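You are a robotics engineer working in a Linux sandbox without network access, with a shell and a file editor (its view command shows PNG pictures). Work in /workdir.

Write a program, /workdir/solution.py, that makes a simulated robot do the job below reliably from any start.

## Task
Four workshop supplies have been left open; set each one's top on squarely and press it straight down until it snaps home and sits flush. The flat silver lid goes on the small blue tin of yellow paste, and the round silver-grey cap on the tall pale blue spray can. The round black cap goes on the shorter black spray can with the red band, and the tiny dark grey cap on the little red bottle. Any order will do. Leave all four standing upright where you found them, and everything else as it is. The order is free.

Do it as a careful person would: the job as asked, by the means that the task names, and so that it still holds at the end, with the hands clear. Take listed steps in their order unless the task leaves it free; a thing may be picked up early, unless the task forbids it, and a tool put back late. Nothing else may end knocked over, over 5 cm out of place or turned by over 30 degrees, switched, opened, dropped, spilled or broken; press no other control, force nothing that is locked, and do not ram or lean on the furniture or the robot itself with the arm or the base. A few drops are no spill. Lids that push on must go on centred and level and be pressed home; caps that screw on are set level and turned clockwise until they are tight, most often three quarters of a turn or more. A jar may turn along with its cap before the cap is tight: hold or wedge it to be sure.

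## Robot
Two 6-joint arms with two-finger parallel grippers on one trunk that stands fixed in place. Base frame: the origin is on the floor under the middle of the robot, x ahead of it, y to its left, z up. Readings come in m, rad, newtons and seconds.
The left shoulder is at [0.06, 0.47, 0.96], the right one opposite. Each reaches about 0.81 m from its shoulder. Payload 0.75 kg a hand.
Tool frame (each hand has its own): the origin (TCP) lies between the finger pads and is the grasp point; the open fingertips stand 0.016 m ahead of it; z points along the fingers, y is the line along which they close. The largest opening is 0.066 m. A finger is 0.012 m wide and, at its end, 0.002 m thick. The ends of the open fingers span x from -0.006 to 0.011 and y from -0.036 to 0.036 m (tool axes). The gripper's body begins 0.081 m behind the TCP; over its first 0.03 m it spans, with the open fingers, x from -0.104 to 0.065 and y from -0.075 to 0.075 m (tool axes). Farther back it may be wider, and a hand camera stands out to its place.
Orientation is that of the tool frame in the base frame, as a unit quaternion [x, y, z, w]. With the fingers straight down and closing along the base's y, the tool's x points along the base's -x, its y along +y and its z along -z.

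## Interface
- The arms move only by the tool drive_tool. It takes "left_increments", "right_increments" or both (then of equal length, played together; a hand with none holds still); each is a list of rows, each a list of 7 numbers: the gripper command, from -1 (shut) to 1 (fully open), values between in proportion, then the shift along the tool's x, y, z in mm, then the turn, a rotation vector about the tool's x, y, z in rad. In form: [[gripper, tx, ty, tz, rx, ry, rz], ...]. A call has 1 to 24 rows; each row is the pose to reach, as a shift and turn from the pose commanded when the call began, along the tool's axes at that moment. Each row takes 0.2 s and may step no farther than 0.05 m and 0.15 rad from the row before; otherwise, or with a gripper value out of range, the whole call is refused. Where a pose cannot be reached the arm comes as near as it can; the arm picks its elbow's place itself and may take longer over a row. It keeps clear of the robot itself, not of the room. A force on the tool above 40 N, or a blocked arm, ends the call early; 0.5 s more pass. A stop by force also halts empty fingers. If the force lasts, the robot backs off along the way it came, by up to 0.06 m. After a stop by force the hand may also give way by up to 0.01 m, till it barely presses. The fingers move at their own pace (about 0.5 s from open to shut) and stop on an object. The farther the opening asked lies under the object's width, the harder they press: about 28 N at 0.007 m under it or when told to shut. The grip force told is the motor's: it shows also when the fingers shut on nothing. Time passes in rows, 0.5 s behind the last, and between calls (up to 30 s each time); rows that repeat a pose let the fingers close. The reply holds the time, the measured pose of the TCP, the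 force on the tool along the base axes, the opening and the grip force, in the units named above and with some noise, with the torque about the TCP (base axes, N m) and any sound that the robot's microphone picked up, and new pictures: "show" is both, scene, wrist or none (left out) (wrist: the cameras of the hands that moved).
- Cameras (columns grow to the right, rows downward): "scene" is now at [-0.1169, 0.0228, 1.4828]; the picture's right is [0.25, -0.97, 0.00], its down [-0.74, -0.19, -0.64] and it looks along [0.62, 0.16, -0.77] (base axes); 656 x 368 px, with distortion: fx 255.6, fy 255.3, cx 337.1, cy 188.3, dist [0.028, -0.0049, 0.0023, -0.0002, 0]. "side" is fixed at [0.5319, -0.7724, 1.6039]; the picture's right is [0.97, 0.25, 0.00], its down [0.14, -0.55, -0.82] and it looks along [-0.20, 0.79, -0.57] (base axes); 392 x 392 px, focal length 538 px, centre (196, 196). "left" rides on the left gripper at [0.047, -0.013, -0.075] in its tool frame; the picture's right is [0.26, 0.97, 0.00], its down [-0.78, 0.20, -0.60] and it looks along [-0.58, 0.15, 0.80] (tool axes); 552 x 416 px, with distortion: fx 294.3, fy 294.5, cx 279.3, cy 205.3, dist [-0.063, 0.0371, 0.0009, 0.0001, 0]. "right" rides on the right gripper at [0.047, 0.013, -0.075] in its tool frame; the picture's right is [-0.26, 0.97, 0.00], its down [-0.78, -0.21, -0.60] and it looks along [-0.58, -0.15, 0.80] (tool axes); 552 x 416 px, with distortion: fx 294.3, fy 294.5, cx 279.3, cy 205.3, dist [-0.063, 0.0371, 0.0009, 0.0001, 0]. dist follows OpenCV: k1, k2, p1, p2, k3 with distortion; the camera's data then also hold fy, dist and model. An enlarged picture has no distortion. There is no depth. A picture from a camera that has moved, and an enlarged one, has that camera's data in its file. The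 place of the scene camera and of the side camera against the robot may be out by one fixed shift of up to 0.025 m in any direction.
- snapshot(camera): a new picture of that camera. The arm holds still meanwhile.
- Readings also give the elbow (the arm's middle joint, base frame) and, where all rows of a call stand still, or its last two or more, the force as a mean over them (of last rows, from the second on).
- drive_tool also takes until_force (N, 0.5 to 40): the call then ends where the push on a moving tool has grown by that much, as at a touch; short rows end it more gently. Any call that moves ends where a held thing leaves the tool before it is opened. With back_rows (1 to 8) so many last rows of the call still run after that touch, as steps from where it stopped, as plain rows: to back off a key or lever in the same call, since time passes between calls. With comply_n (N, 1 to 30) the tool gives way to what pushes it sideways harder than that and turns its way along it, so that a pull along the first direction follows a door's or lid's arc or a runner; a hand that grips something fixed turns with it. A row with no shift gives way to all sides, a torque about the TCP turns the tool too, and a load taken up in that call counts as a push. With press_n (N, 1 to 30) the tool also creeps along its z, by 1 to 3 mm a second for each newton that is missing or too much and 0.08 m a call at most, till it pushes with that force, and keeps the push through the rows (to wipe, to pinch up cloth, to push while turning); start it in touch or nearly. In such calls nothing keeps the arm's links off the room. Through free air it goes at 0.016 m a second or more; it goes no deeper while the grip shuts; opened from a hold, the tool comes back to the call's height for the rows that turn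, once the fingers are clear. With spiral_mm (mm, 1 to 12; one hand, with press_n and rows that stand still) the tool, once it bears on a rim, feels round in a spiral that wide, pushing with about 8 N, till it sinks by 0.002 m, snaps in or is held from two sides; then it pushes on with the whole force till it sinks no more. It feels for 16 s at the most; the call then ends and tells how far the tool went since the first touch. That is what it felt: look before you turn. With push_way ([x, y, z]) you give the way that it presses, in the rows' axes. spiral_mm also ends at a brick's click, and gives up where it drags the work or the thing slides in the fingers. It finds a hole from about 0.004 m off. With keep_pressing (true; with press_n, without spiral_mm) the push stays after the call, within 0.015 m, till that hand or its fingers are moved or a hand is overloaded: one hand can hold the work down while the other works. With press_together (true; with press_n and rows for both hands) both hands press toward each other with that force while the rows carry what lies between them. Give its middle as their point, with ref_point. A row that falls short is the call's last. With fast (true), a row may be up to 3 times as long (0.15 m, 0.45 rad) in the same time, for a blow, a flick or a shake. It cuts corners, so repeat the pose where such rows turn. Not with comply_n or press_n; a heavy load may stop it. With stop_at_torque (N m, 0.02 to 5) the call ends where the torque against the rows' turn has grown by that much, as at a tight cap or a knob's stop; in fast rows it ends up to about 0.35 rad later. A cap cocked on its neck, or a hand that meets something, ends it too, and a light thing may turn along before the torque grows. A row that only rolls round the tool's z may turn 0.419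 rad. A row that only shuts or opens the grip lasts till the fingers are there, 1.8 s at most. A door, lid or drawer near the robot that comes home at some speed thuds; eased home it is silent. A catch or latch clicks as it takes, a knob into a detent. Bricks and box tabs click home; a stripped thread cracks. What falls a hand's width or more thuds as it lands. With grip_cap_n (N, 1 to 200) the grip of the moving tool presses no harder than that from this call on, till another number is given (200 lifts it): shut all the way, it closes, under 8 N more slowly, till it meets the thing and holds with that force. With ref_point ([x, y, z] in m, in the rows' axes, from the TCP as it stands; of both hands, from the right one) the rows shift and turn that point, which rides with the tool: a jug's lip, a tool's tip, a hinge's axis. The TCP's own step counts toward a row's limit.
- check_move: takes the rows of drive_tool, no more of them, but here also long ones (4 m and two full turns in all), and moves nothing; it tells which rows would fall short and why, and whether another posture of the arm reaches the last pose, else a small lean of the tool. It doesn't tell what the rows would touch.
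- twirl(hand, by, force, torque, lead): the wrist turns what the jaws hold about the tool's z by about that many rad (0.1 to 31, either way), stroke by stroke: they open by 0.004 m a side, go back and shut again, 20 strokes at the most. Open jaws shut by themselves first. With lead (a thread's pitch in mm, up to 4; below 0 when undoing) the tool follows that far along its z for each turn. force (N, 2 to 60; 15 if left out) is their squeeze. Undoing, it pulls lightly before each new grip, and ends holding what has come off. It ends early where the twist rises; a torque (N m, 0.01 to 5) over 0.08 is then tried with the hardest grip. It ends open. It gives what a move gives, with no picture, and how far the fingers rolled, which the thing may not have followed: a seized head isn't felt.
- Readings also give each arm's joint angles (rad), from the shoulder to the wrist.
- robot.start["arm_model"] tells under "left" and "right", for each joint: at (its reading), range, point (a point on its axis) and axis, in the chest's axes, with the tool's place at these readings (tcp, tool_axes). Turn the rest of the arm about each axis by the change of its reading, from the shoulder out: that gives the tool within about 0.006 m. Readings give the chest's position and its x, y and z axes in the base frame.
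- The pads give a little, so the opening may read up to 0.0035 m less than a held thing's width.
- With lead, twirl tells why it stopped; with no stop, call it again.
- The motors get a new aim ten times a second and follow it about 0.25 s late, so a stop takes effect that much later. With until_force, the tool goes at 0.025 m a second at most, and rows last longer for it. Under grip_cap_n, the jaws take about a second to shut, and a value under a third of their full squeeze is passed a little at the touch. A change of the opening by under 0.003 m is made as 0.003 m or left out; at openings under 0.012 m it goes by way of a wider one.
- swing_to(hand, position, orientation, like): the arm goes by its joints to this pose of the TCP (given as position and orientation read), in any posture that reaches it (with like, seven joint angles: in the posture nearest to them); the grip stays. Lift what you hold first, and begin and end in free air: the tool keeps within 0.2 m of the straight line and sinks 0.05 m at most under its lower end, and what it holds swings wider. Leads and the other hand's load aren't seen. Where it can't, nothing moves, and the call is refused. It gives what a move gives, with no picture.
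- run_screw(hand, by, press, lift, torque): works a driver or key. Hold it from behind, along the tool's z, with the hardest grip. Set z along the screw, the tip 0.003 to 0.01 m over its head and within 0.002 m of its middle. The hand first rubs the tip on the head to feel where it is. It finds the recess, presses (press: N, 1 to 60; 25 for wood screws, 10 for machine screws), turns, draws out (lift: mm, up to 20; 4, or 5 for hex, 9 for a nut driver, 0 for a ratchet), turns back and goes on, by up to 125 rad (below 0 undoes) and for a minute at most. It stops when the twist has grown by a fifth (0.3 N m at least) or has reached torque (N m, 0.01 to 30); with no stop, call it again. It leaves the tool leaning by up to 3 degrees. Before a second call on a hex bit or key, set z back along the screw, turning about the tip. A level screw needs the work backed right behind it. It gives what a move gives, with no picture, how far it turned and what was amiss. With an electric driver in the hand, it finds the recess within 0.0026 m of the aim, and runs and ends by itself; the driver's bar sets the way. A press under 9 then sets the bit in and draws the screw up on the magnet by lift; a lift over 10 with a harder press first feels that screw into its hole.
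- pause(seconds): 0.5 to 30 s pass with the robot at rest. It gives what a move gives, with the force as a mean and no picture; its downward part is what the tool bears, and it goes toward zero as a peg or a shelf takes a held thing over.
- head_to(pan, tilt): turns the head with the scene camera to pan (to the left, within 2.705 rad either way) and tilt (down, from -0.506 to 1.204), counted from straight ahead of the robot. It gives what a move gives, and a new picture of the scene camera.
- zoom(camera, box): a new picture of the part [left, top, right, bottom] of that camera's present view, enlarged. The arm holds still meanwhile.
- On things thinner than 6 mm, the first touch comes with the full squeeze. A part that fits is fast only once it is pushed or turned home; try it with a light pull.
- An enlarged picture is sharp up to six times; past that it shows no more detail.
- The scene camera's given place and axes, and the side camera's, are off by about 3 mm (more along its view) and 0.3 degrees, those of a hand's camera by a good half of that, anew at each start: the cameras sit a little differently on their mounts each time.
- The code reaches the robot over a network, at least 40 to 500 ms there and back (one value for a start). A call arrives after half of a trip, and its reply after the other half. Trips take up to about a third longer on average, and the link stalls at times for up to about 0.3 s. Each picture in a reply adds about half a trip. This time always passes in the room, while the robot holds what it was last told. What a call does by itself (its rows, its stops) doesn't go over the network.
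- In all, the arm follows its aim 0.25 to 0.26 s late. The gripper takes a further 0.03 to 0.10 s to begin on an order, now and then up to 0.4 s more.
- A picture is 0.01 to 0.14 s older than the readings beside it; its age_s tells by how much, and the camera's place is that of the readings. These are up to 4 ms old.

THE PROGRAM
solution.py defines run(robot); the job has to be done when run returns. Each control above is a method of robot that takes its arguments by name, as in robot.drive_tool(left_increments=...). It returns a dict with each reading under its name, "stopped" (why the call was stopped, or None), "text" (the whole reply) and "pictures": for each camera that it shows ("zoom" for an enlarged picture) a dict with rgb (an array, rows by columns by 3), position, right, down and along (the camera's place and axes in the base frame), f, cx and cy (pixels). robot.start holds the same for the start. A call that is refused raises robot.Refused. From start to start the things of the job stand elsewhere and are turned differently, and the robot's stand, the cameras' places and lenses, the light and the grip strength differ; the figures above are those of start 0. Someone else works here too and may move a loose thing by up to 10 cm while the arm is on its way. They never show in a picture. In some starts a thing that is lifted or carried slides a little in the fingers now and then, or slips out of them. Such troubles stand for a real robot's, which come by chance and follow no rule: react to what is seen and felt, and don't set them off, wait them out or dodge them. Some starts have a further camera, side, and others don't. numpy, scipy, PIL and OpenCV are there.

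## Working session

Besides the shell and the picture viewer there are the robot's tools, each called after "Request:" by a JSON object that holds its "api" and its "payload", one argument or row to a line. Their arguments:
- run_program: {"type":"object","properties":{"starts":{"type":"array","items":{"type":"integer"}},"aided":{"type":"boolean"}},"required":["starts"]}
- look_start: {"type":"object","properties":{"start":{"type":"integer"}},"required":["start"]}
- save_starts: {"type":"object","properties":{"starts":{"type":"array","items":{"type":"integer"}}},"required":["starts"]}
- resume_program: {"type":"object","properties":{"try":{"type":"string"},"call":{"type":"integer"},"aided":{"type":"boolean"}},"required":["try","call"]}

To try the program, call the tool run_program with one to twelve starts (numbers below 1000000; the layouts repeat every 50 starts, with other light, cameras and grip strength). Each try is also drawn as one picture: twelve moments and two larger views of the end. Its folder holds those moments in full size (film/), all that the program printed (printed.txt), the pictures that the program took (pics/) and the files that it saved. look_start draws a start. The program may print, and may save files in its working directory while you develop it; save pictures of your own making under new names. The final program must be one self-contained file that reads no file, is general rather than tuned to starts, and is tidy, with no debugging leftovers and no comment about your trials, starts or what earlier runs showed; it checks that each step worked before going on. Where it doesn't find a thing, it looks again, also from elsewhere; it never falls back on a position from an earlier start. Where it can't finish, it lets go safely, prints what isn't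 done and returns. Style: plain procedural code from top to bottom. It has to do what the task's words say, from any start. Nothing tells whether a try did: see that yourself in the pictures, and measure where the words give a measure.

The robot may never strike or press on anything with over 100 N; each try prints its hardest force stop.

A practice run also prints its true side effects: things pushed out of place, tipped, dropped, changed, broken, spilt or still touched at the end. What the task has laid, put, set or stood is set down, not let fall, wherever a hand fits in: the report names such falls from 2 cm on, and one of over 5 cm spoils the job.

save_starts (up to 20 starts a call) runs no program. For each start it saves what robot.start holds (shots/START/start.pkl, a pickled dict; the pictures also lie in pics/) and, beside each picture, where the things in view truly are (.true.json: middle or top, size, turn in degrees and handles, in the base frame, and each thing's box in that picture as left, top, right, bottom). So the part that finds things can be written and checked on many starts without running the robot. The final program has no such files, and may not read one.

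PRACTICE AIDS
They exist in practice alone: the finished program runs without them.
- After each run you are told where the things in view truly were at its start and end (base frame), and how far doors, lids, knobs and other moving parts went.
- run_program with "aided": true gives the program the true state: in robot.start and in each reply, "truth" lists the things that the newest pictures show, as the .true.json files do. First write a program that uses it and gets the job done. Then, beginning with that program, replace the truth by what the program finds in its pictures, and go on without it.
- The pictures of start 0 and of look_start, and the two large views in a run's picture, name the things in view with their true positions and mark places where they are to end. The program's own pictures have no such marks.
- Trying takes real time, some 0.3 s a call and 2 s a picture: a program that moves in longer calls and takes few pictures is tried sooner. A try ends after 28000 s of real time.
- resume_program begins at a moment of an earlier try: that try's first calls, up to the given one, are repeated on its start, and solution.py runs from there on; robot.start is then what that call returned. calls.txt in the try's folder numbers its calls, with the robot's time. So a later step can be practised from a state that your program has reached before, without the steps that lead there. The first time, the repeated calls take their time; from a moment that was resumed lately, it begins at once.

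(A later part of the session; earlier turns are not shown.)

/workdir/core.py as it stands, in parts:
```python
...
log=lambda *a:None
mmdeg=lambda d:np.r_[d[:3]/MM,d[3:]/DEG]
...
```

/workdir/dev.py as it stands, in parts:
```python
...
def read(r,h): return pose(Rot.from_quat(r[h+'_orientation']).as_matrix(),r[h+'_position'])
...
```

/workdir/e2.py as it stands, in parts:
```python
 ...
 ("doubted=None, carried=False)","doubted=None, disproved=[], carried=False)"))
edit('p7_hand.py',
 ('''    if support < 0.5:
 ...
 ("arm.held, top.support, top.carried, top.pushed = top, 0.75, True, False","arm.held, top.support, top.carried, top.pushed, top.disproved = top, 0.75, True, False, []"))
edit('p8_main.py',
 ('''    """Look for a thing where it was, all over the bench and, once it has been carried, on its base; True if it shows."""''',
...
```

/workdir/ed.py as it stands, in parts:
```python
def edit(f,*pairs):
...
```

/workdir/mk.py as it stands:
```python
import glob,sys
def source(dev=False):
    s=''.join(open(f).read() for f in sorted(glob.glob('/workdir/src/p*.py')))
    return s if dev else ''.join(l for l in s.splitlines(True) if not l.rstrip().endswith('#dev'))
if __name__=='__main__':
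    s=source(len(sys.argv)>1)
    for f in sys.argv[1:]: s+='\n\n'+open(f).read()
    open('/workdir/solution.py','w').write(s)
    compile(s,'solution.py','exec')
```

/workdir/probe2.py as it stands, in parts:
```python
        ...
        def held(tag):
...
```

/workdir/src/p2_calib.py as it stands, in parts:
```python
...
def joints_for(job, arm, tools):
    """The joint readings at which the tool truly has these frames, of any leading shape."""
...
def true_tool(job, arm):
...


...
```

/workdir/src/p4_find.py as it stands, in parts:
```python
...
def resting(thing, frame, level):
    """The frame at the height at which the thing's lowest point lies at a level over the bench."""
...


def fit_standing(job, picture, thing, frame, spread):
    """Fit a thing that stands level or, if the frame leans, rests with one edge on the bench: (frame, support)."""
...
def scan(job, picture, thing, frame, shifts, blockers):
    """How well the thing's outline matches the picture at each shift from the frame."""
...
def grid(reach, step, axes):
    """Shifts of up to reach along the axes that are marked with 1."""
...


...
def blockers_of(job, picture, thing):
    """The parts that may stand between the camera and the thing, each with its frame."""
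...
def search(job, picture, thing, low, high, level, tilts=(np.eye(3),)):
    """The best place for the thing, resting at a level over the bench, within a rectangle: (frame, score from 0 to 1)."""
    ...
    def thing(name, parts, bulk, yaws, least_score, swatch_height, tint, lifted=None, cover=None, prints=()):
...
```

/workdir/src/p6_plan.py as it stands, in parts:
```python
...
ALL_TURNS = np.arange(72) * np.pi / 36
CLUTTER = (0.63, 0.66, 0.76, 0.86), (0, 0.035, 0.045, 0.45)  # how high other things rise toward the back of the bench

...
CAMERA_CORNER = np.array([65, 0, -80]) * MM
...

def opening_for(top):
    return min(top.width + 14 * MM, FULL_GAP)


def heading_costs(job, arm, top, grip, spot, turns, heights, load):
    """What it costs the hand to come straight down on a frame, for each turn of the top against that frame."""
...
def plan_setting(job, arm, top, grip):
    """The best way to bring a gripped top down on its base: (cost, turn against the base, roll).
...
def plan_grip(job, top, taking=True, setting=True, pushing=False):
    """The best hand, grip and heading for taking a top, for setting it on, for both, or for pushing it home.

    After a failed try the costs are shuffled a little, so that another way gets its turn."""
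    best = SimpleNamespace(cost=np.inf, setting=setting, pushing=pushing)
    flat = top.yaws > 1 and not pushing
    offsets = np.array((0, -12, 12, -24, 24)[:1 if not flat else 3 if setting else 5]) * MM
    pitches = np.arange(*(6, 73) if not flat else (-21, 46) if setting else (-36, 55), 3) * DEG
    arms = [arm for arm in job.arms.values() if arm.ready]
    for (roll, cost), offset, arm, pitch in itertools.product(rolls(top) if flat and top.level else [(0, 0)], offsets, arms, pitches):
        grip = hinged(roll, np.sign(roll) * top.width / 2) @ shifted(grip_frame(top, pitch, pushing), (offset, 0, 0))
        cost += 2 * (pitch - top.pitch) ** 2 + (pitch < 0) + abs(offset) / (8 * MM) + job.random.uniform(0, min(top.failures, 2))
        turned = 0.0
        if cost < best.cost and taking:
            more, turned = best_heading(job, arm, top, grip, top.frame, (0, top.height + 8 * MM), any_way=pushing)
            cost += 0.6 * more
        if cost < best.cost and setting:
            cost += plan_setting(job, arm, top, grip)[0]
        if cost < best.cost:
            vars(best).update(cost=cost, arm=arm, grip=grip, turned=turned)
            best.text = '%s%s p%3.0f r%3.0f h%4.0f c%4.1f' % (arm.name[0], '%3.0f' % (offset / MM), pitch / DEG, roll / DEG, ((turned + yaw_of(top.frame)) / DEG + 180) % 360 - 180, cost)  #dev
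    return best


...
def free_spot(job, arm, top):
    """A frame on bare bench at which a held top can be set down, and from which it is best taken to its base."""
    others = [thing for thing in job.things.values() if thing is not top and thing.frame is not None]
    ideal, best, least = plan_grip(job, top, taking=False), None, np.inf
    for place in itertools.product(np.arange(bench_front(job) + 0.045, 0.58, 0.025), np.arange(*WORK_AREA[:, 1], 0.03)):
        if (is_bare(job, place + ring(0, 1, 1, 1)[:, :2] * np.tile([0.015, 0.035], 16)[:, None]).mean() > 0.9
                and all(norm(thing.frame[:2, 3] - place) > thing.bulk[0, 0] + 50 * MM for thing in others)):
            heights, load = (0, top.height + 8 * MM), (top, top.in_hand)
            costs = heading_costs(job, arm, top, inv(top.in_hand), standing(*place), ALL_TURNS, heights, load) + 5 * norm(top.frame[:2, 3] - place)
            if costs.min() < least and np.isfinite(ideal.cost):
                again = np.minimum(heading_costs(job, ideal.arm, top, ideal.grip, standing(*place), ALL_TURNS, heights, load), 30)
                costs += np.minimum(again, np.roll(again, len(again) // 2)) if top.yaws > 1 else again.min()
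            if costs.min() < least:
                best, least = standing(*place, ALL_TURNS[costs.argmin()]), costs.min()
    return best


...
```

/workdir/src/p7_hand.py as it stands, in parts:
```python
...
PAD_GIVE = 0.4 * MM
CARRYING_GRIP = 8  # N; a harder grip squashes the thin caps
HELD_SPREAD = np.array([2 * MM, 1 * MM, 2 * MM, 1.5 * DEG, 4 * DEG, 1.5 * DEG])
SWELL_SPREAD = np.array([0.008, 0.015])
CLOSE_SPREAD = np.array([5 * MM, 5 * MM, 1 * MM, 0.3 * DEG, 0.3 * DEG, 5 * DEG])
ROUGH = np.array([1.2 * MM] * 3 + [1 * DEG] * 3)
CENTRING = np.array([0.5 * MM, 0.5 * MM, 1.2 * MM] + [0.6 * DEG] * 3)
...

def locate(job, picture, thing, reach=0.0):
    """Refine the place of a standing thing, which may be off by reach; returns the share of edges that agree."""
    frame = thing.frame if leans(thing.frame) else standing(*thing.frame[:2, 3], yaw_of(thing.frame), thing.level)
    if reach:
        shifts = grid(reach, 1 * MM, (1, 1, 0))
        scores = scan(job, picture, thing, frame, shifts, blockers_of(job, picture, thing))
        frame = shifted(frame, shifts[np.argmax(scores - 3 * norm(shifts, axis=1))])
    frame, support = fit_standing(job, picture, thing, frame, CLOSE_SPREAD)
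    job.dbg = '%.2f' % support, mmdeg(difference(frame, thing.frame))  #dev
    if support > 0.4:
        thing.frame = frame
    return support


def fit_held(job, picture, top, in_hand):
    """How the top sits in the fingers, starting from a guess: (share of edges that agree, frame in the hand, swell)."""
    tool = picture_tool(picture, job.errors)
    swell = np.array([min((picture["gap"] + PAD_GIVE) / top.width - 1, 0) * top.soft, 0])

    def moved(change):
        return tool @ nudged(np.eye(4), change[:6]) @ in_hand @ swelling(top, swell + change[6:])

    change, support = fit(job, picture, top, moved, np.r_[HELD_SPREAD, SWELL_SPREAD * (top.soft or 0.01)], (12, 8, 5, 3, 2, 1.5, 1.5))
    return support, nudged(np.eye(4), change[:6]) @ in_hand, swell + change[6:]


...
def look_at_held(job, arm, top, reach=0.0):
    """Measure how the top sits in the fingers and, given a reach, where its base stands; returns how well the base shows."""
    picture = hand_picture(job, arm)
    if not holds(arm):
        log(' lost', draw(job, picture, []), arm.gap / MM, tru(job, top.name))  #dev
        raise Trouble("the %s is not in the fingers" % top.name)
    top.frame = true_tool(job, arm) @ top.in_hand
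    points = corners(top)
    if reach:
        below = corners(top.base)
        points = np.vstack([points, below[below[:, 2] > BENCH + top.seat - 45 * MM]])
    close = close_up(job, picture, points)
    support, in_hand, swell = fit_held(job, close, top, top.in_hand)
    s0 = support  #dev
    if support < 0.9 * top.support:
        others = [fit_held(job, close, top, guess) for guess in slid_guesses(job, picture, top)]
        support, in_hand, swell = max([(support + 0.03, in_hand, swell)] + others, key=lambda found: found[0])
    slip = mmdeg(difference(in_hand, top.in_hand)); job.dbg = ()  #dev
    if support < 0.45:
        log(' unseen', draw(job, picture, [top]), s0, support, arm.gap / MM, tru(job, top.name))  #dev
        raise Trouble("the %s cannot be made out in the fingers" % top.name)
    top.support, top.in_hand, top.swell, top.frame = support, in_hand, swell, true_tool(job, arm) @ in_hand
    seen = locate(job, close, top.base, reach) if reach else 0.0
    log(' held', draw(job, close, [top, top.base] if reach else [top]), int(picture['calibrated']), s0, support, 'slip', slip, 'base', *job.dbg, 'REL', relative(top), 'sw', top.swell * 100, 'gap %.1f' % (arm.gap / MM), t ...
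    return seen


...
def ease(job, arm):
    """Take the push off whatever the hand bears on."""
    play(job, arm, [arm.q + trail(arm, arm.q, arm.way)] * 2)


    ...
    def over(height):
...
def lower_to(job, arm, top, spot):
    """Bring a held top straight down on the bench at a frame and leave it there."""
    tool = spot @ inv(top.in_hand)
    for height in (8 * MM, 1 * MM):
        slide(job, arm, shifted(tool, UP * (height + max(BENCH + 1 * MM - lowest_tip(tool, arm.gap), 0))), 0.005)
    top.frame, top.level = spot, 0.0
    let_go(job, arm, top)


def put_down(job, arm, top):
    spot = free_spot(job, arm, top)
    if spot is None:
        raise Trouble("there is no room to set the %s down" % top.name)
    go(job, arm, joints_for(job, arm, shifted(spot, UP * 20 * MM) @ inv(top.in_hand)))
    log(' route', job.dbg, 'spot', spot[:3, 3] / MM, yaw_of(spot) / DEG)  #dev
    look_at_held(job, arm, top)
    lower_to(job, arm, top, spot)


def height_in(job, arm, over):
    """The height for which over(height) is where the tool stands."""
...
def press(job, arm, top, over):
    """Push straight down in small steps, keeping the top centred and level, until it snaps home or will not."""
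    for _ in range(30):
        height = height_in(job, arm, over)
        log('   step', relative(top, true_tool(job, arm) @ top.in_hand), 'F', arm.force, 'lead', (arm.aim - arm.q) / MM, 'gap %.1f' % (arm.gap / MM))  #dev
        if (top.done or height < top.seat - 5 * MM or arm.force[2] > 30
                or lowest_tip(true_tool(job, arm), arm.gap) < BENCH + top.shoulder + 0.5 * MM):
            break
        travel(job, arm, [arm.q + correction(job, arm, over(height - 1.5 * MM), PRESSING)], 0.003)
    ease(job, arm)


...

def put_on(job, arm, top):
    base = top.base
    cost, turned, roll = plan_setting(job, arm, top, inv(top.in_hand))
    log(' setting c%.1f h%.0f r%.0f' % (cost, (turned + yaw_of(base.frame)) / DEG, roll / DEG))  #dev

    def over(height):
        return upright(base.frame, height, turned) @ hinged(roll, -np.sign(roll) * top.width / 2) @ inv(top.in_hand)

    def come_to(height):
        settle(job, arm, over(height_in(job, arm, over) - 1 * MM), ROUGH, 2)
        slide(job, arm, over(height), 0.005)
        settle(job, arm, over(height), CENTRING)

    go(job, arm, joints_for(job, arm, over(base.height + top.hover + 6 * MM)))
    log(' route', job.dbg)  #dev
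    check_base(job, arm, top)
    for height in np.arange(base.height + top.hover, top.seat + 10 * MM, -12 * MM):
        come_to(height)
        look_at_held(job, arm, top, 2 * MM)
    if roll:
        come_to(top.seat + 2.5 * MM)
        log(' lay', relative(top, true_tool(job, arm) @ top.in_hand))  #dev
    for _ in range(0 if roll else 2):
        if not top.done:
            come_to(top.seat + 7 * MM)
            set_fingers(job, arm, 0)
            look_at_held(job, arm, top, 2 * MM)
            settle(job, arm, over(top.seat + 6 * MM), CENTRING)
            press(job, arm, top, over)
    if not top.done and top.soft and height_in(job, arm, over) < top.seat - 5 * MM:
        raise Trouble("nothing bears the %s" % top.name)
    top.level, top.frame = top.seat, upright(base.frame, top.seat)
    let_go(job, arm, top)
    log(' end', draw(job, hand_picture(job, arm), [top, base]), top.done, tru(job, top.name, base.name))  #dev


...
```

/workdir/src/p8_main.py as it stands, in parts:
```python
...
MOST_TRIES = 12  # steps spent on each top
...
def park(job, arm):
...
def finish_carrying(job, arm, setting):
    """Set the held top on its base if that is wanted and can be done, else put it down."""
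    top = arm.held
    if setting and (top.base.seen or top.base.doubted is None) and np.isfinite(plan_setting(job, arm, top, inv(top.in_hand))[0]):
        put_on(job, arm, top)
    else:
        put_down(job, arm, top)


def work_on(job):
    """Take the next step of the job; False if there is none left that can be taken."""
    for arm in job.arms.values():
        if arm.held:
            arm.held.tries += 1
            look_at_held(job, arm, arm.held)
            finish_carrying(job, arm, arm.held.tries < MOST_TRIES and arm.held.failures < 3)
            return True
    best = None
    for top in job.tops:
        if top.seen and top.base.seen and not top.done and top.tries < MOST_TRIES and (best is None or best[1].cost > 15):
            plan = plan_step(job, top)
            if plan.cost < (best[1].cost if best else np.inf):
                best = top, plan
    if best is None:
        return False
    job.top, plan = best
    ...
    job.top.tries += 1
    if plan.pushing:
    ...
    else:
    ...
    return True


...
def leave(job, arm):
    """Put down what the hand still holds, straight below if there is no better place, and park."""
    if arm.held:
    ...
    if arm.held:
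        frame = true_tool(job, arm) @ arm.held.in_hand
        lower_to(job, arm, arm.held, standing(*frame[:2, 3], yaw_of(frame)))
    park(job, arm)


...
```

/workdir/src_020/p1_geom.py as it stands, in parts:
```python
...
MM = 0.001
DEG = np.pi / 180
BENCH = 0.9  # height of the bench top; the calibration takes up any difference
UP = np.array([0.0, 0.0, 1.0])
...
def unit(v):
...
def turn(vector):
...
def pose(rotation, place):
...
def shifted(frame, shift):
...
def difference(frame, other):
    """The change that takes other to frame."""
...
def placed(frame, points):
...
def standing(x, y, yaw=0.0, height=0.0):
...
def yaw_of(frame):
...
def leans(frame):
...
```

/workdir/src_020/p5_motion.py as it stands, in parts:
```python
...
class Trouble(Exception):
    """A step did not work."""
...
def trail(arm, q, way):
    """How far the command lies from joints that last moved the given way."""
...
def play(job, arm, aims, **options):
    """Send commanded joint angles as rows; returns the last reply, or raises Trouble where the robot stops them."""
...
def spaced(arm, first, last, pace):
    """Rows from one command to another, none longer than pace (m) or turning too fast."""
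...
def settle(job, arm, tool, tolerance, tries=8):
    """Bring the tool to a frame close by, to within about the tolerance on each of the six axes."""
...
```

```bash
cd /workdir && python - <<'E'
import glob,re,collections,numpy as np
S={'lid':17.5,'tiny':40,'black':139,'silver':172}
R=collections.defaultdict(list)
for d in sorted(glob.glob('runs/02[145]_*')+glob.glob('runs/018_*')):
    L=open(d+'/log.txt').read().split('\n'); cur=None; n=0
    for i,l in enumerate(L):
        if l.startswith('=='): cur=l.split()[1]; kind=' push ' in l; n=0
        if l.startswith('   step'): n+=1
        if 'EVENT' in l and 'snap' in l and L[i+1].startswith('   step') and L[i-1].startswith('   step'):
            h=[float(re.search(r'\[([^\]]*)\]',L[k]).group(1).split()[2])-S[cur] for k in (i-1,i+1)]
            F=float(re.search(r'F \[([^\]]*)\]',L[i-1]).group(1).split()[2])
            R[cur+('P' if kind else '')].append((*h,n,F))
np.set_printoptions(precision=1,suppress=True,linewidth=200)
for k,v in R.items():
    v=np.array(v); print(k,len(v)); print('  before',np.sort(v[:,0])); print('  n',np.sort(v[:,2]).astype(int)); print('  F',np.sort(v[:,3]).astype(int))
E
cat t18.py; cat dev_move.py
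```

```text
lid 24
  before [0.2 0.5 0.5 0.6 0.6 0.6 0.7 0.7 0.7 0.7 0.8 0.8 0.9 0.9 0.9 1.  1.  1.1 1.2 1.2 1.3 1.3 1.6 1.8]
  n [ 5  7  9  9  9  9 11 12 12 12 13 14 14 14 14 15 16 16 16 18 18 20 21 21]
  F [ 4  6  7  7  8  8  8  9  9 10 11 11 11 11 12 12 12 12 13 14 14 14 16 16]
tiny 29
  before [0.5 0.6 0.7 0.7 0.7 0.8 0.8 0.8 0.8 0.8 0.9 0.9 0.9 0.9 1.  1.1 1.1 1.1 1.1 1.1 1.1 1.1 1.1 1.2 1.2 1.2 1.2 1.3 1.3]
  n [ 4  5  5  6  6  6  7  7  7  9  9  9  9  9 10 11 12 12 12 12 13 13 13 14 15 16 16 16 17]
  F [ 1  2  3  4  4  4  5  5  6  6  6  6  7  7  7  7  8  9  9  9 10 10 10 11 11 11 11 12 13]
black 29
  before [0.5 1.2 1.3 1.3 1.3 1.3 1.4 1.5 1.6 1.7 1.7 1.8 1.9 1.9 1.9 1.9 1.9 2.  2.  2.  2.1 2.1 2.2 2.2 2.2 2.2 2.4 2.4 2.5]
  n [ 6  9  9 10 10 12 12 12 13 13 13 13 13 14 14 14 15 16 16 16 17 18 18 19 19 20 21 21 23]
  F [ 1  3  3  3  5  6  7  9  9  9 10 11 11 11 12 12 12 12 13 13 13 13 14 14 14 15 16 16 17]
silver 29
  before [0.6 0.8 1.  1.  1.1 1.1 1.1 1.1 1.2 1.2 1.3 1.4 1.4 1.4 1.5 1.5 1.6 1.6 1.8 1.9 1.9 2.  2.1 2.2 2.2 2.2 2.3 2.7 4.1]
  n [ 8  9 12 12 13 14 14 14 15 15 15 15 16 16 16 16 17 17 18 18 18 19 19 19 19 21 21 21 32]
  F [ 0  0  2  2  4  5  6  6  6  7 10 10 11 11 11 12 12 12 13 13 14 14 14 15 15 15 16 16 17]
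lidP 3
  before [-0.6 -0.2  0. ]
  n [10 12 14]
  F [ 5 12 13]
import mk
from core import *
exec(compile(mk.source(True),'core_src','exec'))
from truth import truth
import multiprocessing as mp
cv2.setNumThreads(1)
def scene(s):
    job=offline(s); job.things=describe_things(); tr=truth(s); job.random=np.random.default_rng(0)
    j5,job.survey,_=load('017_start4',1); job.errors[:6]=j5.errors[:6]; job.survey['covered']=np.ones(job.survey['rgb'].shape[:2],bool); mark_bare_bench(job,job.survey)
    b=job.survey['bare']; job.survey['bare']=cv2.morphologyEx(b,cv2.MORPH_CLOSE,np.ones((1,151)))
    shift=tr['lid'][0]-.45; job.errors[0]+=shift
    for n,th in job.things.items(): th.frame=standing(*tr[n][:2],tr[n][2]*DEG)
    for a in job.arms.values(): a.ready=True; a.q=parked(a); a.gap=.066
    return job
def one(s):
    job=scene(s); o='%2d'%s; t=time.time()
    for n in ('lid','tiny cap','black cap','silver cap'):
        top=job.things[n]; p=plan_step(job,top)
        if not np.isfinite(p.cost): o+=' | NONE'; continue
        o+=' |'+p.text
        if not p.setting:
            top.in_hand=inv(p.grip); top.frame=free_spot(job,p.arm,top); top.tries=1; p=plan_step(job,top); o+=' M(%3.0f %3.0f %3.0f)'%(*top.frame[:2,3]/MM,yaw_of(top.frame)/DEG)+p.text
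        r=plan_setting(job,p.arm,top,p.grip)[2]
        if r: o+=' ROLL%.0f'%(r/DEG)
        top.frame=shifted(top.base.frame,UP*top.seat); top.level=top.seat
        p=plan_step(job,top); o+=' %3.1f'%(p.cost) if p.pushing else ' NONE'
    return o+' %.1f'%(time.time()-t)
if __name__=='__main__':
    for o in mp.Pool(2).map(one,[int(a) for a in sys.argv[1:]] or range(30)): print(o)
_work_on = work_on
FAKED = set()
def work_on(job):
    rnd = np.random.default_rng(int(abs(job.things['tin'].frame[0, 3]) * 1e3) + len(FAKED) + int(job.reply['time_s']))
    top = next((t for t in job.tops if not t.done), None)
    if top and not any(a.held for a in job.arms.values()) and top.seen and top.base.seen and not top.level:
        th = top if top.name not in FAKED else top.base if top.base.name not in FAKED else None
        if th:
            FAKED.add(th.name)
            for _ in range(500):
                a, r = rnd.uniform(0, 7), rnd.uniform(.008, .1)
                p = th.frame[:2, 3] + r * np.array([np.cos(a), np.sin(a)])
                if bench_front(job) + .03 < p[0] < .61 and all(norm(o.frame[:2, 3] - p) > o.bulk[0, 0] + th.bulk[0, 0] + .03 for o in job.things.values() if o is not th and o.frame is not None):
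                    log('FAKE', th.name, (th.frame[:2, 3] - p) / MM)
                    th.frame = standing(*p, yaw_of(th.frame) + rnd.uniform(-.3, .3))
                    break
    return _work_on(job)
```

```bash
cd /workdir && cp -r src src_028 && python - <<'E'
from ed import edit
edit('p7_hand.py',
(('def locate(','def fit_held('),'''def locate(job, picture, thing, reach=0.0, least=0.4, loose=False):
    """Refine the place of a standing thing, which may be off by reach; returns the share of edges that agree.

    Where the hand's own height is unsure, the thing's is left loose."""
    frame = thing.frame if leans(thing.frame) or loose else standing(*thing.frame[:2, 3], yaw_of(thing.frame), thing.level)
    if reach:
        shifts = grid(max(reach, loose * 4 * MM), 1 * MM, (1, 1, loose))
        scores = scan(job, picture, thing, frame, shifts, blockers_of(job, picture, thing))
        frame = shifted(frame, shifts[np.argmax(scores - 3 * norm(shifts, axis=1))])
    frame, support = fit_standing(job, picture, thing, frame, CLOSE_SPREAD * (1, 1, 3 if loose else 1, 1, 1, 1))
    job.dbg = '%.2f' % support, mmdeg(difference(frame, thing.frame))  #dev
    if support > least:
        thing.frame = frame
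    return support


'''),
('seen = locate(job, close, top.base, reach) if reach else 0.0',
 'seen = locate(job, close, top.base, reach, CLEAR_VIEW if top.soft else 0.4, top.soft and not picture["calibrated"]) if reach else 0.0'),
('CLOSE_SPREAD = np','CLEAR_VIEW = 0.55  # share of a can\'s edges that must agree for its place to count as seen\nCLOSE_SPREAD = np'),
('''    play(job, arm, [arm.q + trail(arm, arm.q, arm.way)] * 2)''',
 '''    aims = spaced(arm, arm.aim, arm.q + trail(arm, arm.q, arm.way), 0.02)
    play(job, arm, aims + aims[-1:])'''),
('tool = spot @ inv(top.in_hand)\n    for height','tool = spot @ bench_grip(top)\n    for height'),
('    top.frame, top.level = spot, 0.0\n','    top.frame, top.level = spot, spot[2, 3] - BENCH\n'),
('"""Bring a held top straight down on the bench at a frame and leave it there."""','"""Bring a held top straight down to a frame and leave it there."""'),
('shifted(spot, UP * 20 * MM) @ inv(top.in_hand)','shifted(spot, UP * 20 * MM) @ bench_grip(top)'),
('if (top.done or height < top.seat - 5 * MM or','if (top.done or height < top.seat - OVERRUN or'),
('height_in(job, arm, over) < top.seat - 5 * MM:','height_in(job, arm, over) < top.seat - OVERRUN:'),
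('CARRYING_GRIP = 8','OVERRUN = 3.5 * MM  # how far below its seat a top is pushed at most\nCARRYING_GRIP = 8'),
('''def put_on(job''','''def heed_lean(job, arm, top):
    """A cap that tips in the fingers has met its can off centre: the hand lies farther toward the lean than was thought."""
    lean, place = top.frame[:2, 2], arm.errors[15:17]
    if norm(lean) > 3 * DEG:
        job.errors[place] += 2.5 * MM * unit(lean)
        job.spread[place, place] += (2.5 * MM) ** 2
        log(' heeded', lean / DEG)  #dev


def put_on(job'''),
('''    cost, turned, roll = plan_setting(job, arm, top, inv(top.in_hand))
    log(' setting c%.1f h%.0f r%.0f' % (cost,''','''    _, turned, roll = plan_setting(job, arm, top, inv(top.in_hand))
    log(' setting c%.1f h%.0f r%.0f' % (_,'''),
('''            look_at_held(job, arm, top, 2 * MM)
            settle(job, arm, over(top.seat + 6 * MM), CENTRING)
''','''            if look_at_held(job, arm, top, 2 * MM) < CLEAR_VIEW and top.soft:
                heed_lean(job, arm, top)
            if joints_for(job, arm, over(top.seat))[4] < 0.2:
                raise Trouble("the %s has turned too far in the fingers" % top.name)
            settle(job, arm, over(top.seat + 6 * MM), CENTRING)
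'''),
)
edit('p6_plan.py',
('''def opening_for(top):''','''def bench_grip(top):
    """The tool against the spot where its top is set down: the top is level, or leans as far as keeps the camera off the bench."""
    for lean in np.arange(0, 31, 3) * DEG:
        grip = shifted(resting(top, pose(turn((0, lean, 0)), (0, 0, 0)), 0.0), -UP * BENCH) @ inv(top.in_hand)
        if placed(grip, CAMERA_CORNER)[2] > 7 * MM:
            break
    return grip


def opening_for(top):'''),
('heading_costs(job, arm, top, inv(top.in_hand), standing(*place), ALL_TURNS','heading_costs(job, arm, top, grip, standing(*place), ALL_TURNS'),
('ideal, best, least = plan_grip(job, top, taking=False), None, np.inf','grip, ideal, best, least = bench_grip(top), plan_grip(job, top, taking=False), None, np.inf'),
('''        cost += 2 * (pitch - top.pitch) ** 2 + (pitch < 0) + abs(offset) / (8 * MM) + job.random.uniform(0, min(top.failures, 2))
''','''        cost += 2 * (pitch - top.pitch) ** 2 + (pitch < 0) + 12 * max(pitch - BLIND_PITCH, 0) * (not pushing)
        cost += abs(offset) / (8 * MM) + job.random.uniform(0, min(top.failures, 2))
'''),
('CLUTTER = (','BLIND_PITCH = 60 * DEG  # beyond this the hand\'s camera no longer sees what stands under the held top\nCLUTTER = ('),
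)
edit('p8_main.py',
('''            finish_carrying(job, arm, arm.held.tries < MOST_TRIES and arm.held.failures < 3)
''','''            if arm.held.tries < MOST_TRIES:
                look_at_held(job, arm, arm.held)
                finish_carrying(job, arm, arm.held.failures < 3)
            else:
                leave(job, arm)
'''),
('''            arm.held.tries += 1
            look_at_held(job, arm, arm.held)
''','''            arm.held.tries += 1
'''),
('''        frame = true_tool(job, arm) @ arm.held.in_hand
        lower_to(job, arm, arm.held, standing(*frame[:2, 3], yaw_of(frame)))
''','''        top = arm.held
        frame = true_tool(job, arm) @ top.in_hand
        over_base = norm(frame[:2, 3] - top.base.frame[:2, 3]) < top.base.bulk[0, 0] + top.bulk[0, 0]
        lower_to(job, arm, top, standing(*(top.base.frame if over_base else frame)[:2, 3], yaw_of(frame), over_base * (top.seat + 3 * MM)))
'''),
('"""Put down what the hand still holds, straight below if there is no better place, and park."""','"""Put down what the hand still holds, on what is below it if there is no better place, and park."""'),
)
E
OMP_NUM_THREADS=1 python t18.py 2>&1 | cut -c1-260
```

```text
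 0 |r  0 p 39 r  0 h  90 c 0.6 0.0 |l  0 p 15 r  0 h -30 c 0.0 0.0 |l  0 p 30 r  0 h -40 c 0.0 0.0 |l  0 p 54 r  0 h  30 c 0.4 0.5 0.7
 1 |r  0 p 18 r  0 h  90 c 0.0 0.0 |l  0 p 15 r  0 h -25 c 0.0 0.0 |l  0 p 48 r  0 h  30 c 0.3 0.3 |l  0 p 48 r  0 h  20 c 0.3 0.4 0.7
 2 |r  0 p 33 r  0 h  90 c 0.5 0.0 |l  0 p 15 r  0 h -10 c 2.7 1.7 |l  0 p 30 r  0 h -25 c 0.0 0.0 |l  0 p 42 r  0 h  50 c 0.1 0.2 1.0
 3 |r  0 p 27 r  0 h  90 c 0.1 0.1 |l  0 p 18 r  0 h  25 c 0.0 0.0 |l  0 p 45 r  0 h  -5 c 0.2 0.3 |r  0 p 51 r  0 h -45 c 0.3 0.4 0.8
 4 |r  0 p 15 r  0 h -90 c 0.0 0.0 |l  0 p 15 r  0 h -35 c 0.0 0.0 |l  0 p 54 r  0 h-120 c 0.4 0.5 |r  0 p 57 r  0 h -20 c 0.7 0.7 0.9
 5 |l-24 p 33 r  0 h -90 c 4.6 M(400 -150 -55)r  0 p 30 r  0 h -55 c 1.5 0.0 |l  0 p 15 r  0 h -20 c 0.0 0.0 |l  0 p 33 r  0 h  70 c 0.0 0.0 |r  0 p 45 r  0 h  50 c 0.2 0.3 2.2
 6 |r  0 p 15 r  0 h  90 c 0.0 0.0 |l  0 p 18 r  0 h-110 c 0.1 0.0 |l  0 p 30 r  0 h  60 c 0.0 0.0 |l  0 p 51 r  0 h  25 c 0.3 0.4 0.7
 7 |r  0 p 27 r  0 h  90 c 0.6 0.0 |l  0 p 33 r  0 h -45 c 0.2 0.2 |r  0 p 60 r  0 h -15 c 4.9 1.7 |r  0 p 48 r  0 h -45 c 0.2 0.3 1.2
 8 |r  0 p 21 r  0 h  90 c 0.1 0.0 |l  0 p 15 r  0 h -20 c 0.0 0.0 |l  0 p 39 r  0 h-135 c 0.1 0.1 |l  0 p 57 r  0 h  40 c 0.6 0.7 0.8
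 9 |r  0 p 24 r  0 h -90 c 6.6 0.5 |l  0 p 18 r  0 h -40 c 0.0 0.0 |l  0 p 36 r  0 h  25 c 0.1 0.1 |r  0 p 30 r  0 h  50 c 0.0 0.0 1.4
10 |l  0 p 24 r  0 h -90 c 0.3 0.0 |l  0 p 15 r  0 h -60 c 0.0 0.0 |l  0 p 30 r  0 h 100 c 0.0 0.0 |l  0 p 48 r  0 h  15 c 0.3 0.3 0.7
11 |r  0 p 45 r  0 h  90 c 1.4 0.0 |l  0 p 15 r  0 h -40 c 0.0 0.0 |l  0 p 42 r  0 h  30 c 0.1 0.2 |l  0 p 60 r  0 h-110 c 1.4 1.0 0.8
12 |r  0 p 15 r  0 h -90 c 0.0 0.0 |l  0 p 15 r  0 h -45 c 0.0 0.0 |l  0 p 42 r  0 h-125 c 0.1 0.2 |r  0 p 45 r  0 h -40 c 0.2 0.3 0.7
13 |r  0 p 15 r  0 h -90 c 0.0 0.0 |l  0 p 15 r  0 h -35 c 0.0 0.0 |l  0 p 48 r  0 h  30 c 0.3 0.3 |r  0 p 57 r  0 h -20 c 1.0 0.9 0.8
14 |r  0 p 27 r  0 h  90 c 0.1 0.1 |l  0 p 15 r  0 h -35 c 0.0 0.0 |l  0 p 54 r  0 h-125 c 0.4 0.5 |r  0 p 57 r  0 h -15 c 0.8 0.8 0.8
15 |r  0 p  9 r  0 h  90 c 0.0 0.0 |l  0 p 30 r  0 h  50 c 0.2 0.0 |l  0 p 30 r  0 h  60 c 0.0 0.0 |l  0 p 60 r  0 h  25 c 1.2 0.9 0.8
16 |r  0 p 15 r  0 h  90 c 0.0 0.0 |l  0 p 15 r  0 h  15 c 0.0 0.0 |l  0 p 30 r  0 h 100 c 0.0 0.0 |l  0 p 54 r  0 h  35 c 0.4 0.5 0.8
17 |r  0 p 39 r  0 h  90 c 3.3 ROLL-7 0.1 |l  0 p 18 r  0 h -35 c 0.0 0.0 |l  0 p 48 r  0 h  25 c 0.3 0.3 |r  0 p 60 r  0 h -20 c 2.1 1.1 1.4
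18 |r  0 p 24 r  0 h  90 c 0.8 0.0 |l  0 p 36 r  0 h-160 c 0.4 0.4 |l  0 p 42 r  0 h-125 c 0.1 0.2 |l  0 p 60 r  0 h  30 c 1.2 0.9 0.9
19 |r  0 p 15 r  0 h -90 c 0.0 0.0 |l  0 p 18 r  0 h -40 c 0.0 0.0 |l  0 p 48 r  0 h  30 c 0.2 0.3 |r  0 p 57 r  0 h -30 c 0.5 0.6 0.9
20 |r-12 p 45 r  0 h  90 c 3.6 0.6 |l  0 p 15 r  0 h -40 c 0.0 0.0 |l  0 p 57 r  0 h-115 c 0.6 0.7 |r  0 p 69 r  0 h  -5 c 5.4 1.8 1.5
21 |r  0 p 24 r  0 h  90 c 0.1 0.0 |l  0 p 15 r  0 h -25 c 0.0 0.0 |l  0 p 30 r  0 h -40 c 0.0 0.0 |l  0 p 36 r  0 h  40 c 0.0 0.1 0.6
22 |r  0 p 21 r  0 h  90 c 3.6 ROLL-11 0.0 |l  0 p 15 r  0 h -35 c 0.0 0.0 |l  0 p 42 r  0 h  35 c 0.1 0.2 |r  0 p 60 r  0 h 115 c 2.4 1.2 1.5
23 |r  0 p 15 r  0 h -90 c 0.0 0.0 |l  0 p 15 r  0 h -50 c 0.0 0.0 |r  0 p 51 r  0 h -25 c 2.8 1.5 |r  0 p 33 r  0 h -55 c 0.0 0.1 1.0
24 |r  0 p 21 r  0 h  90 c 0.0 0.0 |l  0 p 42 r  0 h-120 c 0.5 0.5 |l  0 p 51 r  0 h-105 c 0.3 0.4 |r  0 p 66 r  0 h  95 c 4.9 1.6 1.0
25 |r  0 p 18 r  0 h  90 c 0.0 0.0 |l  0 p 15 r  0 h -30 c 0.0 0.0 |l  0 p 39 r  0 h-130 c 0.1 0.1 |l  0 p 63 r  0 h  15 c 4.3 1.4 1.0
26 |r  0 p 21 r  0 h -90 c 0.0 0.0 |l  0 p 15 r  0 h -40 c 0.0 0.0 |l  0 p 33 r  0 h -50 c 0.0 0.1 |r  0 p 51 r  0 h -25 c 0.3 0.4 0.7
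27 |r  0 p 21 r  0 h  90 c 0.0 0.0 |l  0 p 15 r  0 h -35 c 0.0 0.0 |l  0 p 39 r  0 h  25 c 0.1 0.1 |l  0 p 57 r  0 h  -5 c 0.8 0.8 0.7
28 |r  0 p 33 r  0 h -90 c 1.6 0.0 |l  0 p 27 r  0 h -90 c 0.4 0.0 |l  0 p 39 r  0 h   5 c 0.2 0.1 |r  0 p 57 r  0 h -35 c 1.1 0.9 0.9
29 |r  0 p 18 r  0 h  90 c 0.1 0.0 |l  0 p 24 r  0 h -80 c 0.1 0.0 |l  0 p 39 r  0 h -35 c 0.1 0.1 |r  0 p 45 r  0 h -50 c 0.2 0.3 0.8
```

```bash
cd /workdir && cat > dev_off.py <<'E'
_check_base, _locate, _calibrate, _work_on, _let_go = check_base, locate, calibrate, work_on, let_go
BLIND = [False]; HIT = set()
def check_base(job, arm, top):
    _check_base(job, arm, top)
    if top.name not in HIT:
        HIT.add(top.name); BLIND[0] = True
        rnd = np.random.default_rng(int(job.reply['time_s'] * 10))
        tz = true_tool(job, arm)[:3, 2]; a = rnd.choice([0, 0, np.pi, np.pi / 2, -np.pi / 4])
        e = (turn(UP * a) @ np.r_[unit(tz[:2]), 0])[:2] * rnd.uniform(4.5, 6) * MM
        job.errors[arm.errors[15:17]] -= e
        log('INJECT', a / DEG, e / MM)
def locate(job, picture, thing, *a):
    if BLIND[0] and 'can' in thing.name:
        job.dbg = ('blind',); return 0.0
    return _locate(job, picture, thing, *a)
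def calibrate(job, picture):
    return False if BLIND[0] else _calibrate(job, picture)
def let_go(job, arm, top):
    if BLIND[0]:
        i = arm.errors[15:17]; job.spread[i, i] += (4 * MM) ** 2
    BLIND[0] = False
    _let_go(job, arm, top)
def work_on(job):
    job.things['lid'].tries = job.things['tiny cap'].tries = 99
    return _work_on(job)
E
python mk.py dev_log.py dev_off.py && cat t38.py
```

```text
import glob,re,sys,numpy as np
for d in sorted(sum([glob.glob('runs/'+a+'*') for a in sys.argv[1:]],[])):
    o=d[5:]+':'; cur=''
    for l in open(d+'/log.txt'):
        if l.startswith('=='): cur=l.split()[1]; o+=' '+cur[:3]+('' if ' set ' in l else '(push)' if ' push ' in l else '(move)')
        m=re.search(r'slip \[([^\]]*)\]',l)
        if m:
            s=np.array(m.group(1).split(),float)
            if np.linalg.norm(s[:3])>1.6 or abs(s[4])>3.5: o+='[%.0fmm %.0fd]'%(np.linalg.norm(s[:3]),s[4])
        if l.startswith('TROUBLE'): o+=' <DROP>' if 'left the tool' in l else ' <FORCE>' if 'force' in l else ' <%s>'%' '.join(l.split()[1:7])
        if l.startswith(' head'): o+='H'
        if l.startswith('SOUGHT'): o+='s'
        if l.startswith('END'): o+=' '+('OK' if 'False' not in l else 'FAIL')+' %.0fs'%float(l.split()[-2])
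    print(o)
```

Request:
{"api": "run_program", "payload": {
  "starts": [125,114,70,74],
  "aided": true
}}

```text
start 125: the program ran to its end; ended at 408 s after 300 calls; force stops 0; side effects: none; picture: runs/029_start125/film.png
truly, at the start (base frame, m): flux tin middle [0.555, -0.167, 0.908], turned 1.0 degrees; zinc spray can middle [0.65, 0.067, 0.988], turned -30.0 degrees; glue activator can middle [0.61, 0.223, 0.972], turned 85.0 degrees; threadlock bottle middle [0.543, 0.404, 0.925], turned 54.0 degrees; threadlock cap middle [0.45, 0.243, 0.907], turned -90.0 degrees; glue activator can cap middle [0.45, 0.133, 0.919], turned -90.0 degrees; glue activator can button middle [0.61, 0.223, 1.053], slid to -0.0 (shut 0.0, open 0.003); zinc spray can cap middle [0.45, 0.013, 0.919], turned -90.0 degrees; zinc spray can button middle [0.65, 0.067, 1.086], slid to -0.0 (shut 0.0, open 0.003)
truly, at the end (base frame, m): flux tin middle [0.555, -0.167, 0.908], turned 1.0 degrees; zinc spray can middle [0.65, 0.068, 0.988], turned -29.0 degrees; glue activator can middle [0.609, 0.223, 0.972], turned 85.0 degrees; threadlock bottle middle [0.543, 0.404, 0.925], turned 54.0 degrees; threadlock cap middle [0.45, 0.243, 0.907], turned -90.0 degrees; glue activator can cap middle [0.609, 0.223, 1.058], turned -168.0 degrees; glue activator can button middle [0.609, 0.223, 1.053], slid to -0.0 (shut 0.0, open 0.003)
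truly, parts that move: glue activator can button slides from 0 (shut) to 3 (open) mm: -0 at the start, -0 to -0 on the way, -0 at the end; zinc spray can button slides from 0 (shut) to 3 (open) mm: -0 at the start, -0 to -0 on the way, -0 at the end; desk fan vanes turns from 0 (shut) to 180 (open) degrees: 0 at the start, 0 to 0 on the way, 0 at the end; desk fan speed dial turns from 0 (shut) to 120 (open) degrees: 0 at the start, 0 to 0 on the way, 0 at the end; kitchen scale tare button slides from 0 (shut) to 2 (open) mm: -0 at the start, -0 to -0 on the way, -0 at the end; top side bench drawer slides from 0 (shut) to 420 (open) mm: -0 at the start, -0 to -0 on the way, -0 at the end; middle side bench drawer slides from 0 (shut) to 420 (open) mm: 0 at the start, 0 to 0 on the way, 0 at the end; spray bottle trigger turns from 0 (shut) to 20 (open) degrees: -0 at the start, -0 to -0 on the way, -0 at the end
The lid is NOT fast on the tin.
The tiny cap is NOT fast on the bottle.
The black cap is fast on the black can.
The silver cap is fast on the blue can.

start 114: the program ran to its end; ended at 525 s after 416 calls; force stops 0; side effects: none; picture: runs/029_start114/film.png
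truly, at the start (base frame, m): flux tin middle [0.633, -0.246, 0.908], turned -1.0 degrees; zinc spray can middle [0.587, -0.057, 0.988], turned 102.0 degrees; glue activator can middle [0.65, 0.162, 0.972], turned -158.0 degrees; threadlock bottle middle [0.466, 0.357, 0.925], turned -71.0 degrees; glue activator can cap middle [0.45, 0.099, 0.919], turned -90.0 degrees; threadlock cap middle [0.45, 0.209, 0.907], turned -90.0 degrees; zinc spray can cap middle [0.45, -0.021, 0.919], turned -90.0 degrees; glue activator can button middle [0.65, 0.162, 1.053], slid to -0.0 (shut 0.0, open 0.003); zinc spray can button middle [0.587, -0.057, 1.086], slid to -0.0 (shut 0.0, open 0.003); flux tin lid middle [0.45, -0.141, 0.902], turned -90.0 degrees
truly, at the end (base frame, m): flux tin middle [0.633, -0.246, 0.908], turned -1.0 degrees; zinc spray can middle [0.587, -0.057, 0.988], turned 102.0 degrees; glue activator can middle [0.65, 0.162, 0.972], turned -158.0 degrees; threadlock bottle middle [0.466, 0.357, 0.925], turned -71.0 degrees; threadlock cap middle [0.45, 0.209, 0.907], turned -90.0 degrees
truly, parts that move: glue activator can button slides from 0 (shut) to 3 (open) mm: -0 at the start, -0 to -0 on the way, -0 at the end; zinc spray can button slides from 0 (shut) to 3 (open) mm: -0 at the start, -0 to -0 on the way, -0 at the end; desk fan vanes turns from 0 (shut) to 180 (open) degrees: 0 at the start, 0 to 0 on the way, 0 at the end; desk fan speed dial turns from 0 (shut) to 120 (open) degrees: 0 at the start, 0 to 0 on the way, 0 at the end; kitchen scale tare button slides from 0 (shut) to 2 (open) mm: -0 at the start, -0 to -0 on the way, -0 at the end; top side bench drawer slides from 0 (shut) to 420 (open) mm: -0 at the start, -0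 to -0 on the way, -0 at the end; middle side bench drawer slides from 0 (shut) to 420 (open) mm: 0 at the start, 0 to 0 on the way, 0 at the end; spray bottle trigger turns from 0 (shut) to 20 (open) degrees: -0 at the start, -0 to -0 on the way, -0 at the end
The lid is NOT fast on the tin.
The tiny cap is NOT fast on the bottle.
The black cap is fast on the black can.
The silver cap is NOT fast on the blue can.

start 70: the program ran to its end; ended at 431 s after 310 calls; force stops 0; side effects: none; picture: runs/029_start70/film.png
truly, at the start (base frame, m): flux tin middle [0.694, -0.187, 0.908], turned -121.0 degrees; zinc spray can middle [0.623, -0.016, 0.988], turned -136.0 degrees; glue activator can middle [0.664, 0.155, 0.972], turned 84.0 degrees; threadlock bottle middle [0.474, 0.306, 0.925], turned 175.0 degrees; glue activator can cap middle [0.5, 0.129, 0.919], turned -90.0 degrees; threadlock cap middle [0.5, 0.239, 0.907], turned -90.0 degrees; zinc spray can cap middle [0.5, 0.009, 0.919], turned -90.0 degrees; glue activator can button middle [0.664, 0.155, 1.053], slid to -0.0 (shut 0.0, open 0.003); zinc spray can button middle [0.623, -0.016, 1.086], slid to -0.0 (shut 0.0, open 0.003)
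truly, at the end (base frame, m): flux tin middle [0.694, -0.187, 0.908], turned -121.0 degrees; zinc spray can middle [0.623, -0.016, 0.988], turned -136.0 degrees; glue activator can middle [0.663, 0.156, 0.972], turned 85.0 degrees; threadlock bottle middle [0.474, 0.306, 0.925], turned 175.0 degrees; threadlock cap middle [0.5, 0.239, 0.907], turned -90.0 degrees
truly, parts that move: glue activator can button slides from 0 (shut) to 3 (open) mm: -0 at the start, -0 to -0 on the way, -0 at the end; zinc spray can button slides from 0 (shut) to 3 (open) mm: -0 at the start, -0 to -0 on the way, -0 at the end; kitchen scale tare button slides from 0 (shut) to 2 (open) mm: -0 at the start, -0 to -0 on the way, -0 at the end; top side bench drawer slides from 0 (shut) to 420 (open) mm: 0 at the start, 0 to 0 on the way, 0 at the end
The lid is NOT fast on the tin.
The tiny cap is NOT fast on the bottle.
The black cap is fast on the black can.
The silver cap is fast on the blue can.

start 74: the program crashed; ended at 539 s after 321 calls; force stops 0; side effects: none; picture: runs/029_start74/film.png
truly, at the start (base frame, m): flux tin middle [0.511, -0.221, 0.908], turned 15.0 degrees; zinc spray can middle [0.607, -0.004, 0.988], turned -88.0 degrees; glue activator can middle [0.587, 0.088, 0.972], turned -14.0 degrees; threadlock bottle middle [0.71, 0.318, 0.925], turned -68.0 degrees; glue activator can button middle [0.587, 0.088, 1.053], slid to -0.0 (shut 0.0, open 0.003); glue activator can cap middle [0.509, 0.13, 0.919], turned -90.0 degrees; zinc spray can cap middle [0.509, 0.01, 0.919], turned -90.0 degrees; threadlock cap middle [0.509, 0.24, 0.907], turned -90.0 degrees; zinc spray can button middle [0.607, -0.004, 1.086], slid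 to -0.0 (shut 0.0, open 0.003)
truly, at the end (base frame, m): flux tin middle [0.511, -0.221, 0.908], turned 15.0 degrees; zinc spray can middle [0.607, -0.004, 0.988], turned -88.0 degrees; glue activator can middle [0.586, 0.088, 0.972], turned -15.0 degrees; threadlock bottle middle [0.71, 0.318, 0.925], turned -68.0 degrees; threadlock cap middle [0.509, 0.24, 0.907], turned -90.0 degrees
truly, parts that move: glue activator can button slides from 0 (shut) to 3 (open) mm: -0 at the start, -0 to -0 on the way, -0 at the end; zinc spray can button slides from 0 (shut) to 3 (open) mm: -0 at the start, -0 to -0 on the way, -0 at the end; kitchen scale tare button slides from 0 (shut) to 2 (open) mm: -0 at the start, -0 to -0 on the way, -0 at the end; top side bench drawer slides from 0 (shut) to 420 (open) mm: -0 at the start, -0 to -0 on the way, -0 at the end
Trouble: the black cap has turned too far in the fingers
Trouble: the black can does not show
Trouble: the left arm finds no clear way
Trouble: the left arm finds no clear way
Trouble: the left arm finds no clear way
Trouble: the left arm finds no clear way
Trouble: the left arm finds no clear way
Trouble: the left arm finds no clear way
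Trouble: the left arm finds no clear way
Trouble: the left arm finds no clear way
Trouble: the left arm finds no clear way
Trouble: the left arm finds no clear way
Traceback (most recent call last):
  File "solution.py", line 1597, in run
    attempt(job, find_things)
    ~~~~~~~^^^^^^^^^^^^^^^^^^
  File "solution.py", line 1560, in attempt
    return step(job, *arguments)
  File "solution.py", line 1469, in find_things
    thing.seen = covered or any(thing is top for top in held) or find(job, picture, thing) or leant_on
                                                                 ~~~~^^^^^^^^^^^^^^^^^^^^^
  File "solution.py", line 1445, in find
    try_out(*around(thing.frame, 5 * MM), thing.level, 0.03 + 0.1 * bool(thing.level))
    ~~~~~~~^^^^^^^^^^^^^^^^^^^^^^^^^^^^^^^^^^^^^^^^^^^^^^^^^^^^^^^^^^^^^^^^^^^^^^^^^^^
  File "solution.py", line 1438, in try_out
    job.found.append('%s%s:%.2f' % (thing.name[:3] + thing.name[-2:] if favour == level == 0 else '', '^' * (level > 0) + '/' * len(tilts), score))  #dev
                                                                                                      ~~~~^~~~~~~~~~~~~
TypeError: can't multiply sequence by non-int of type 'numpy.bool'
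```

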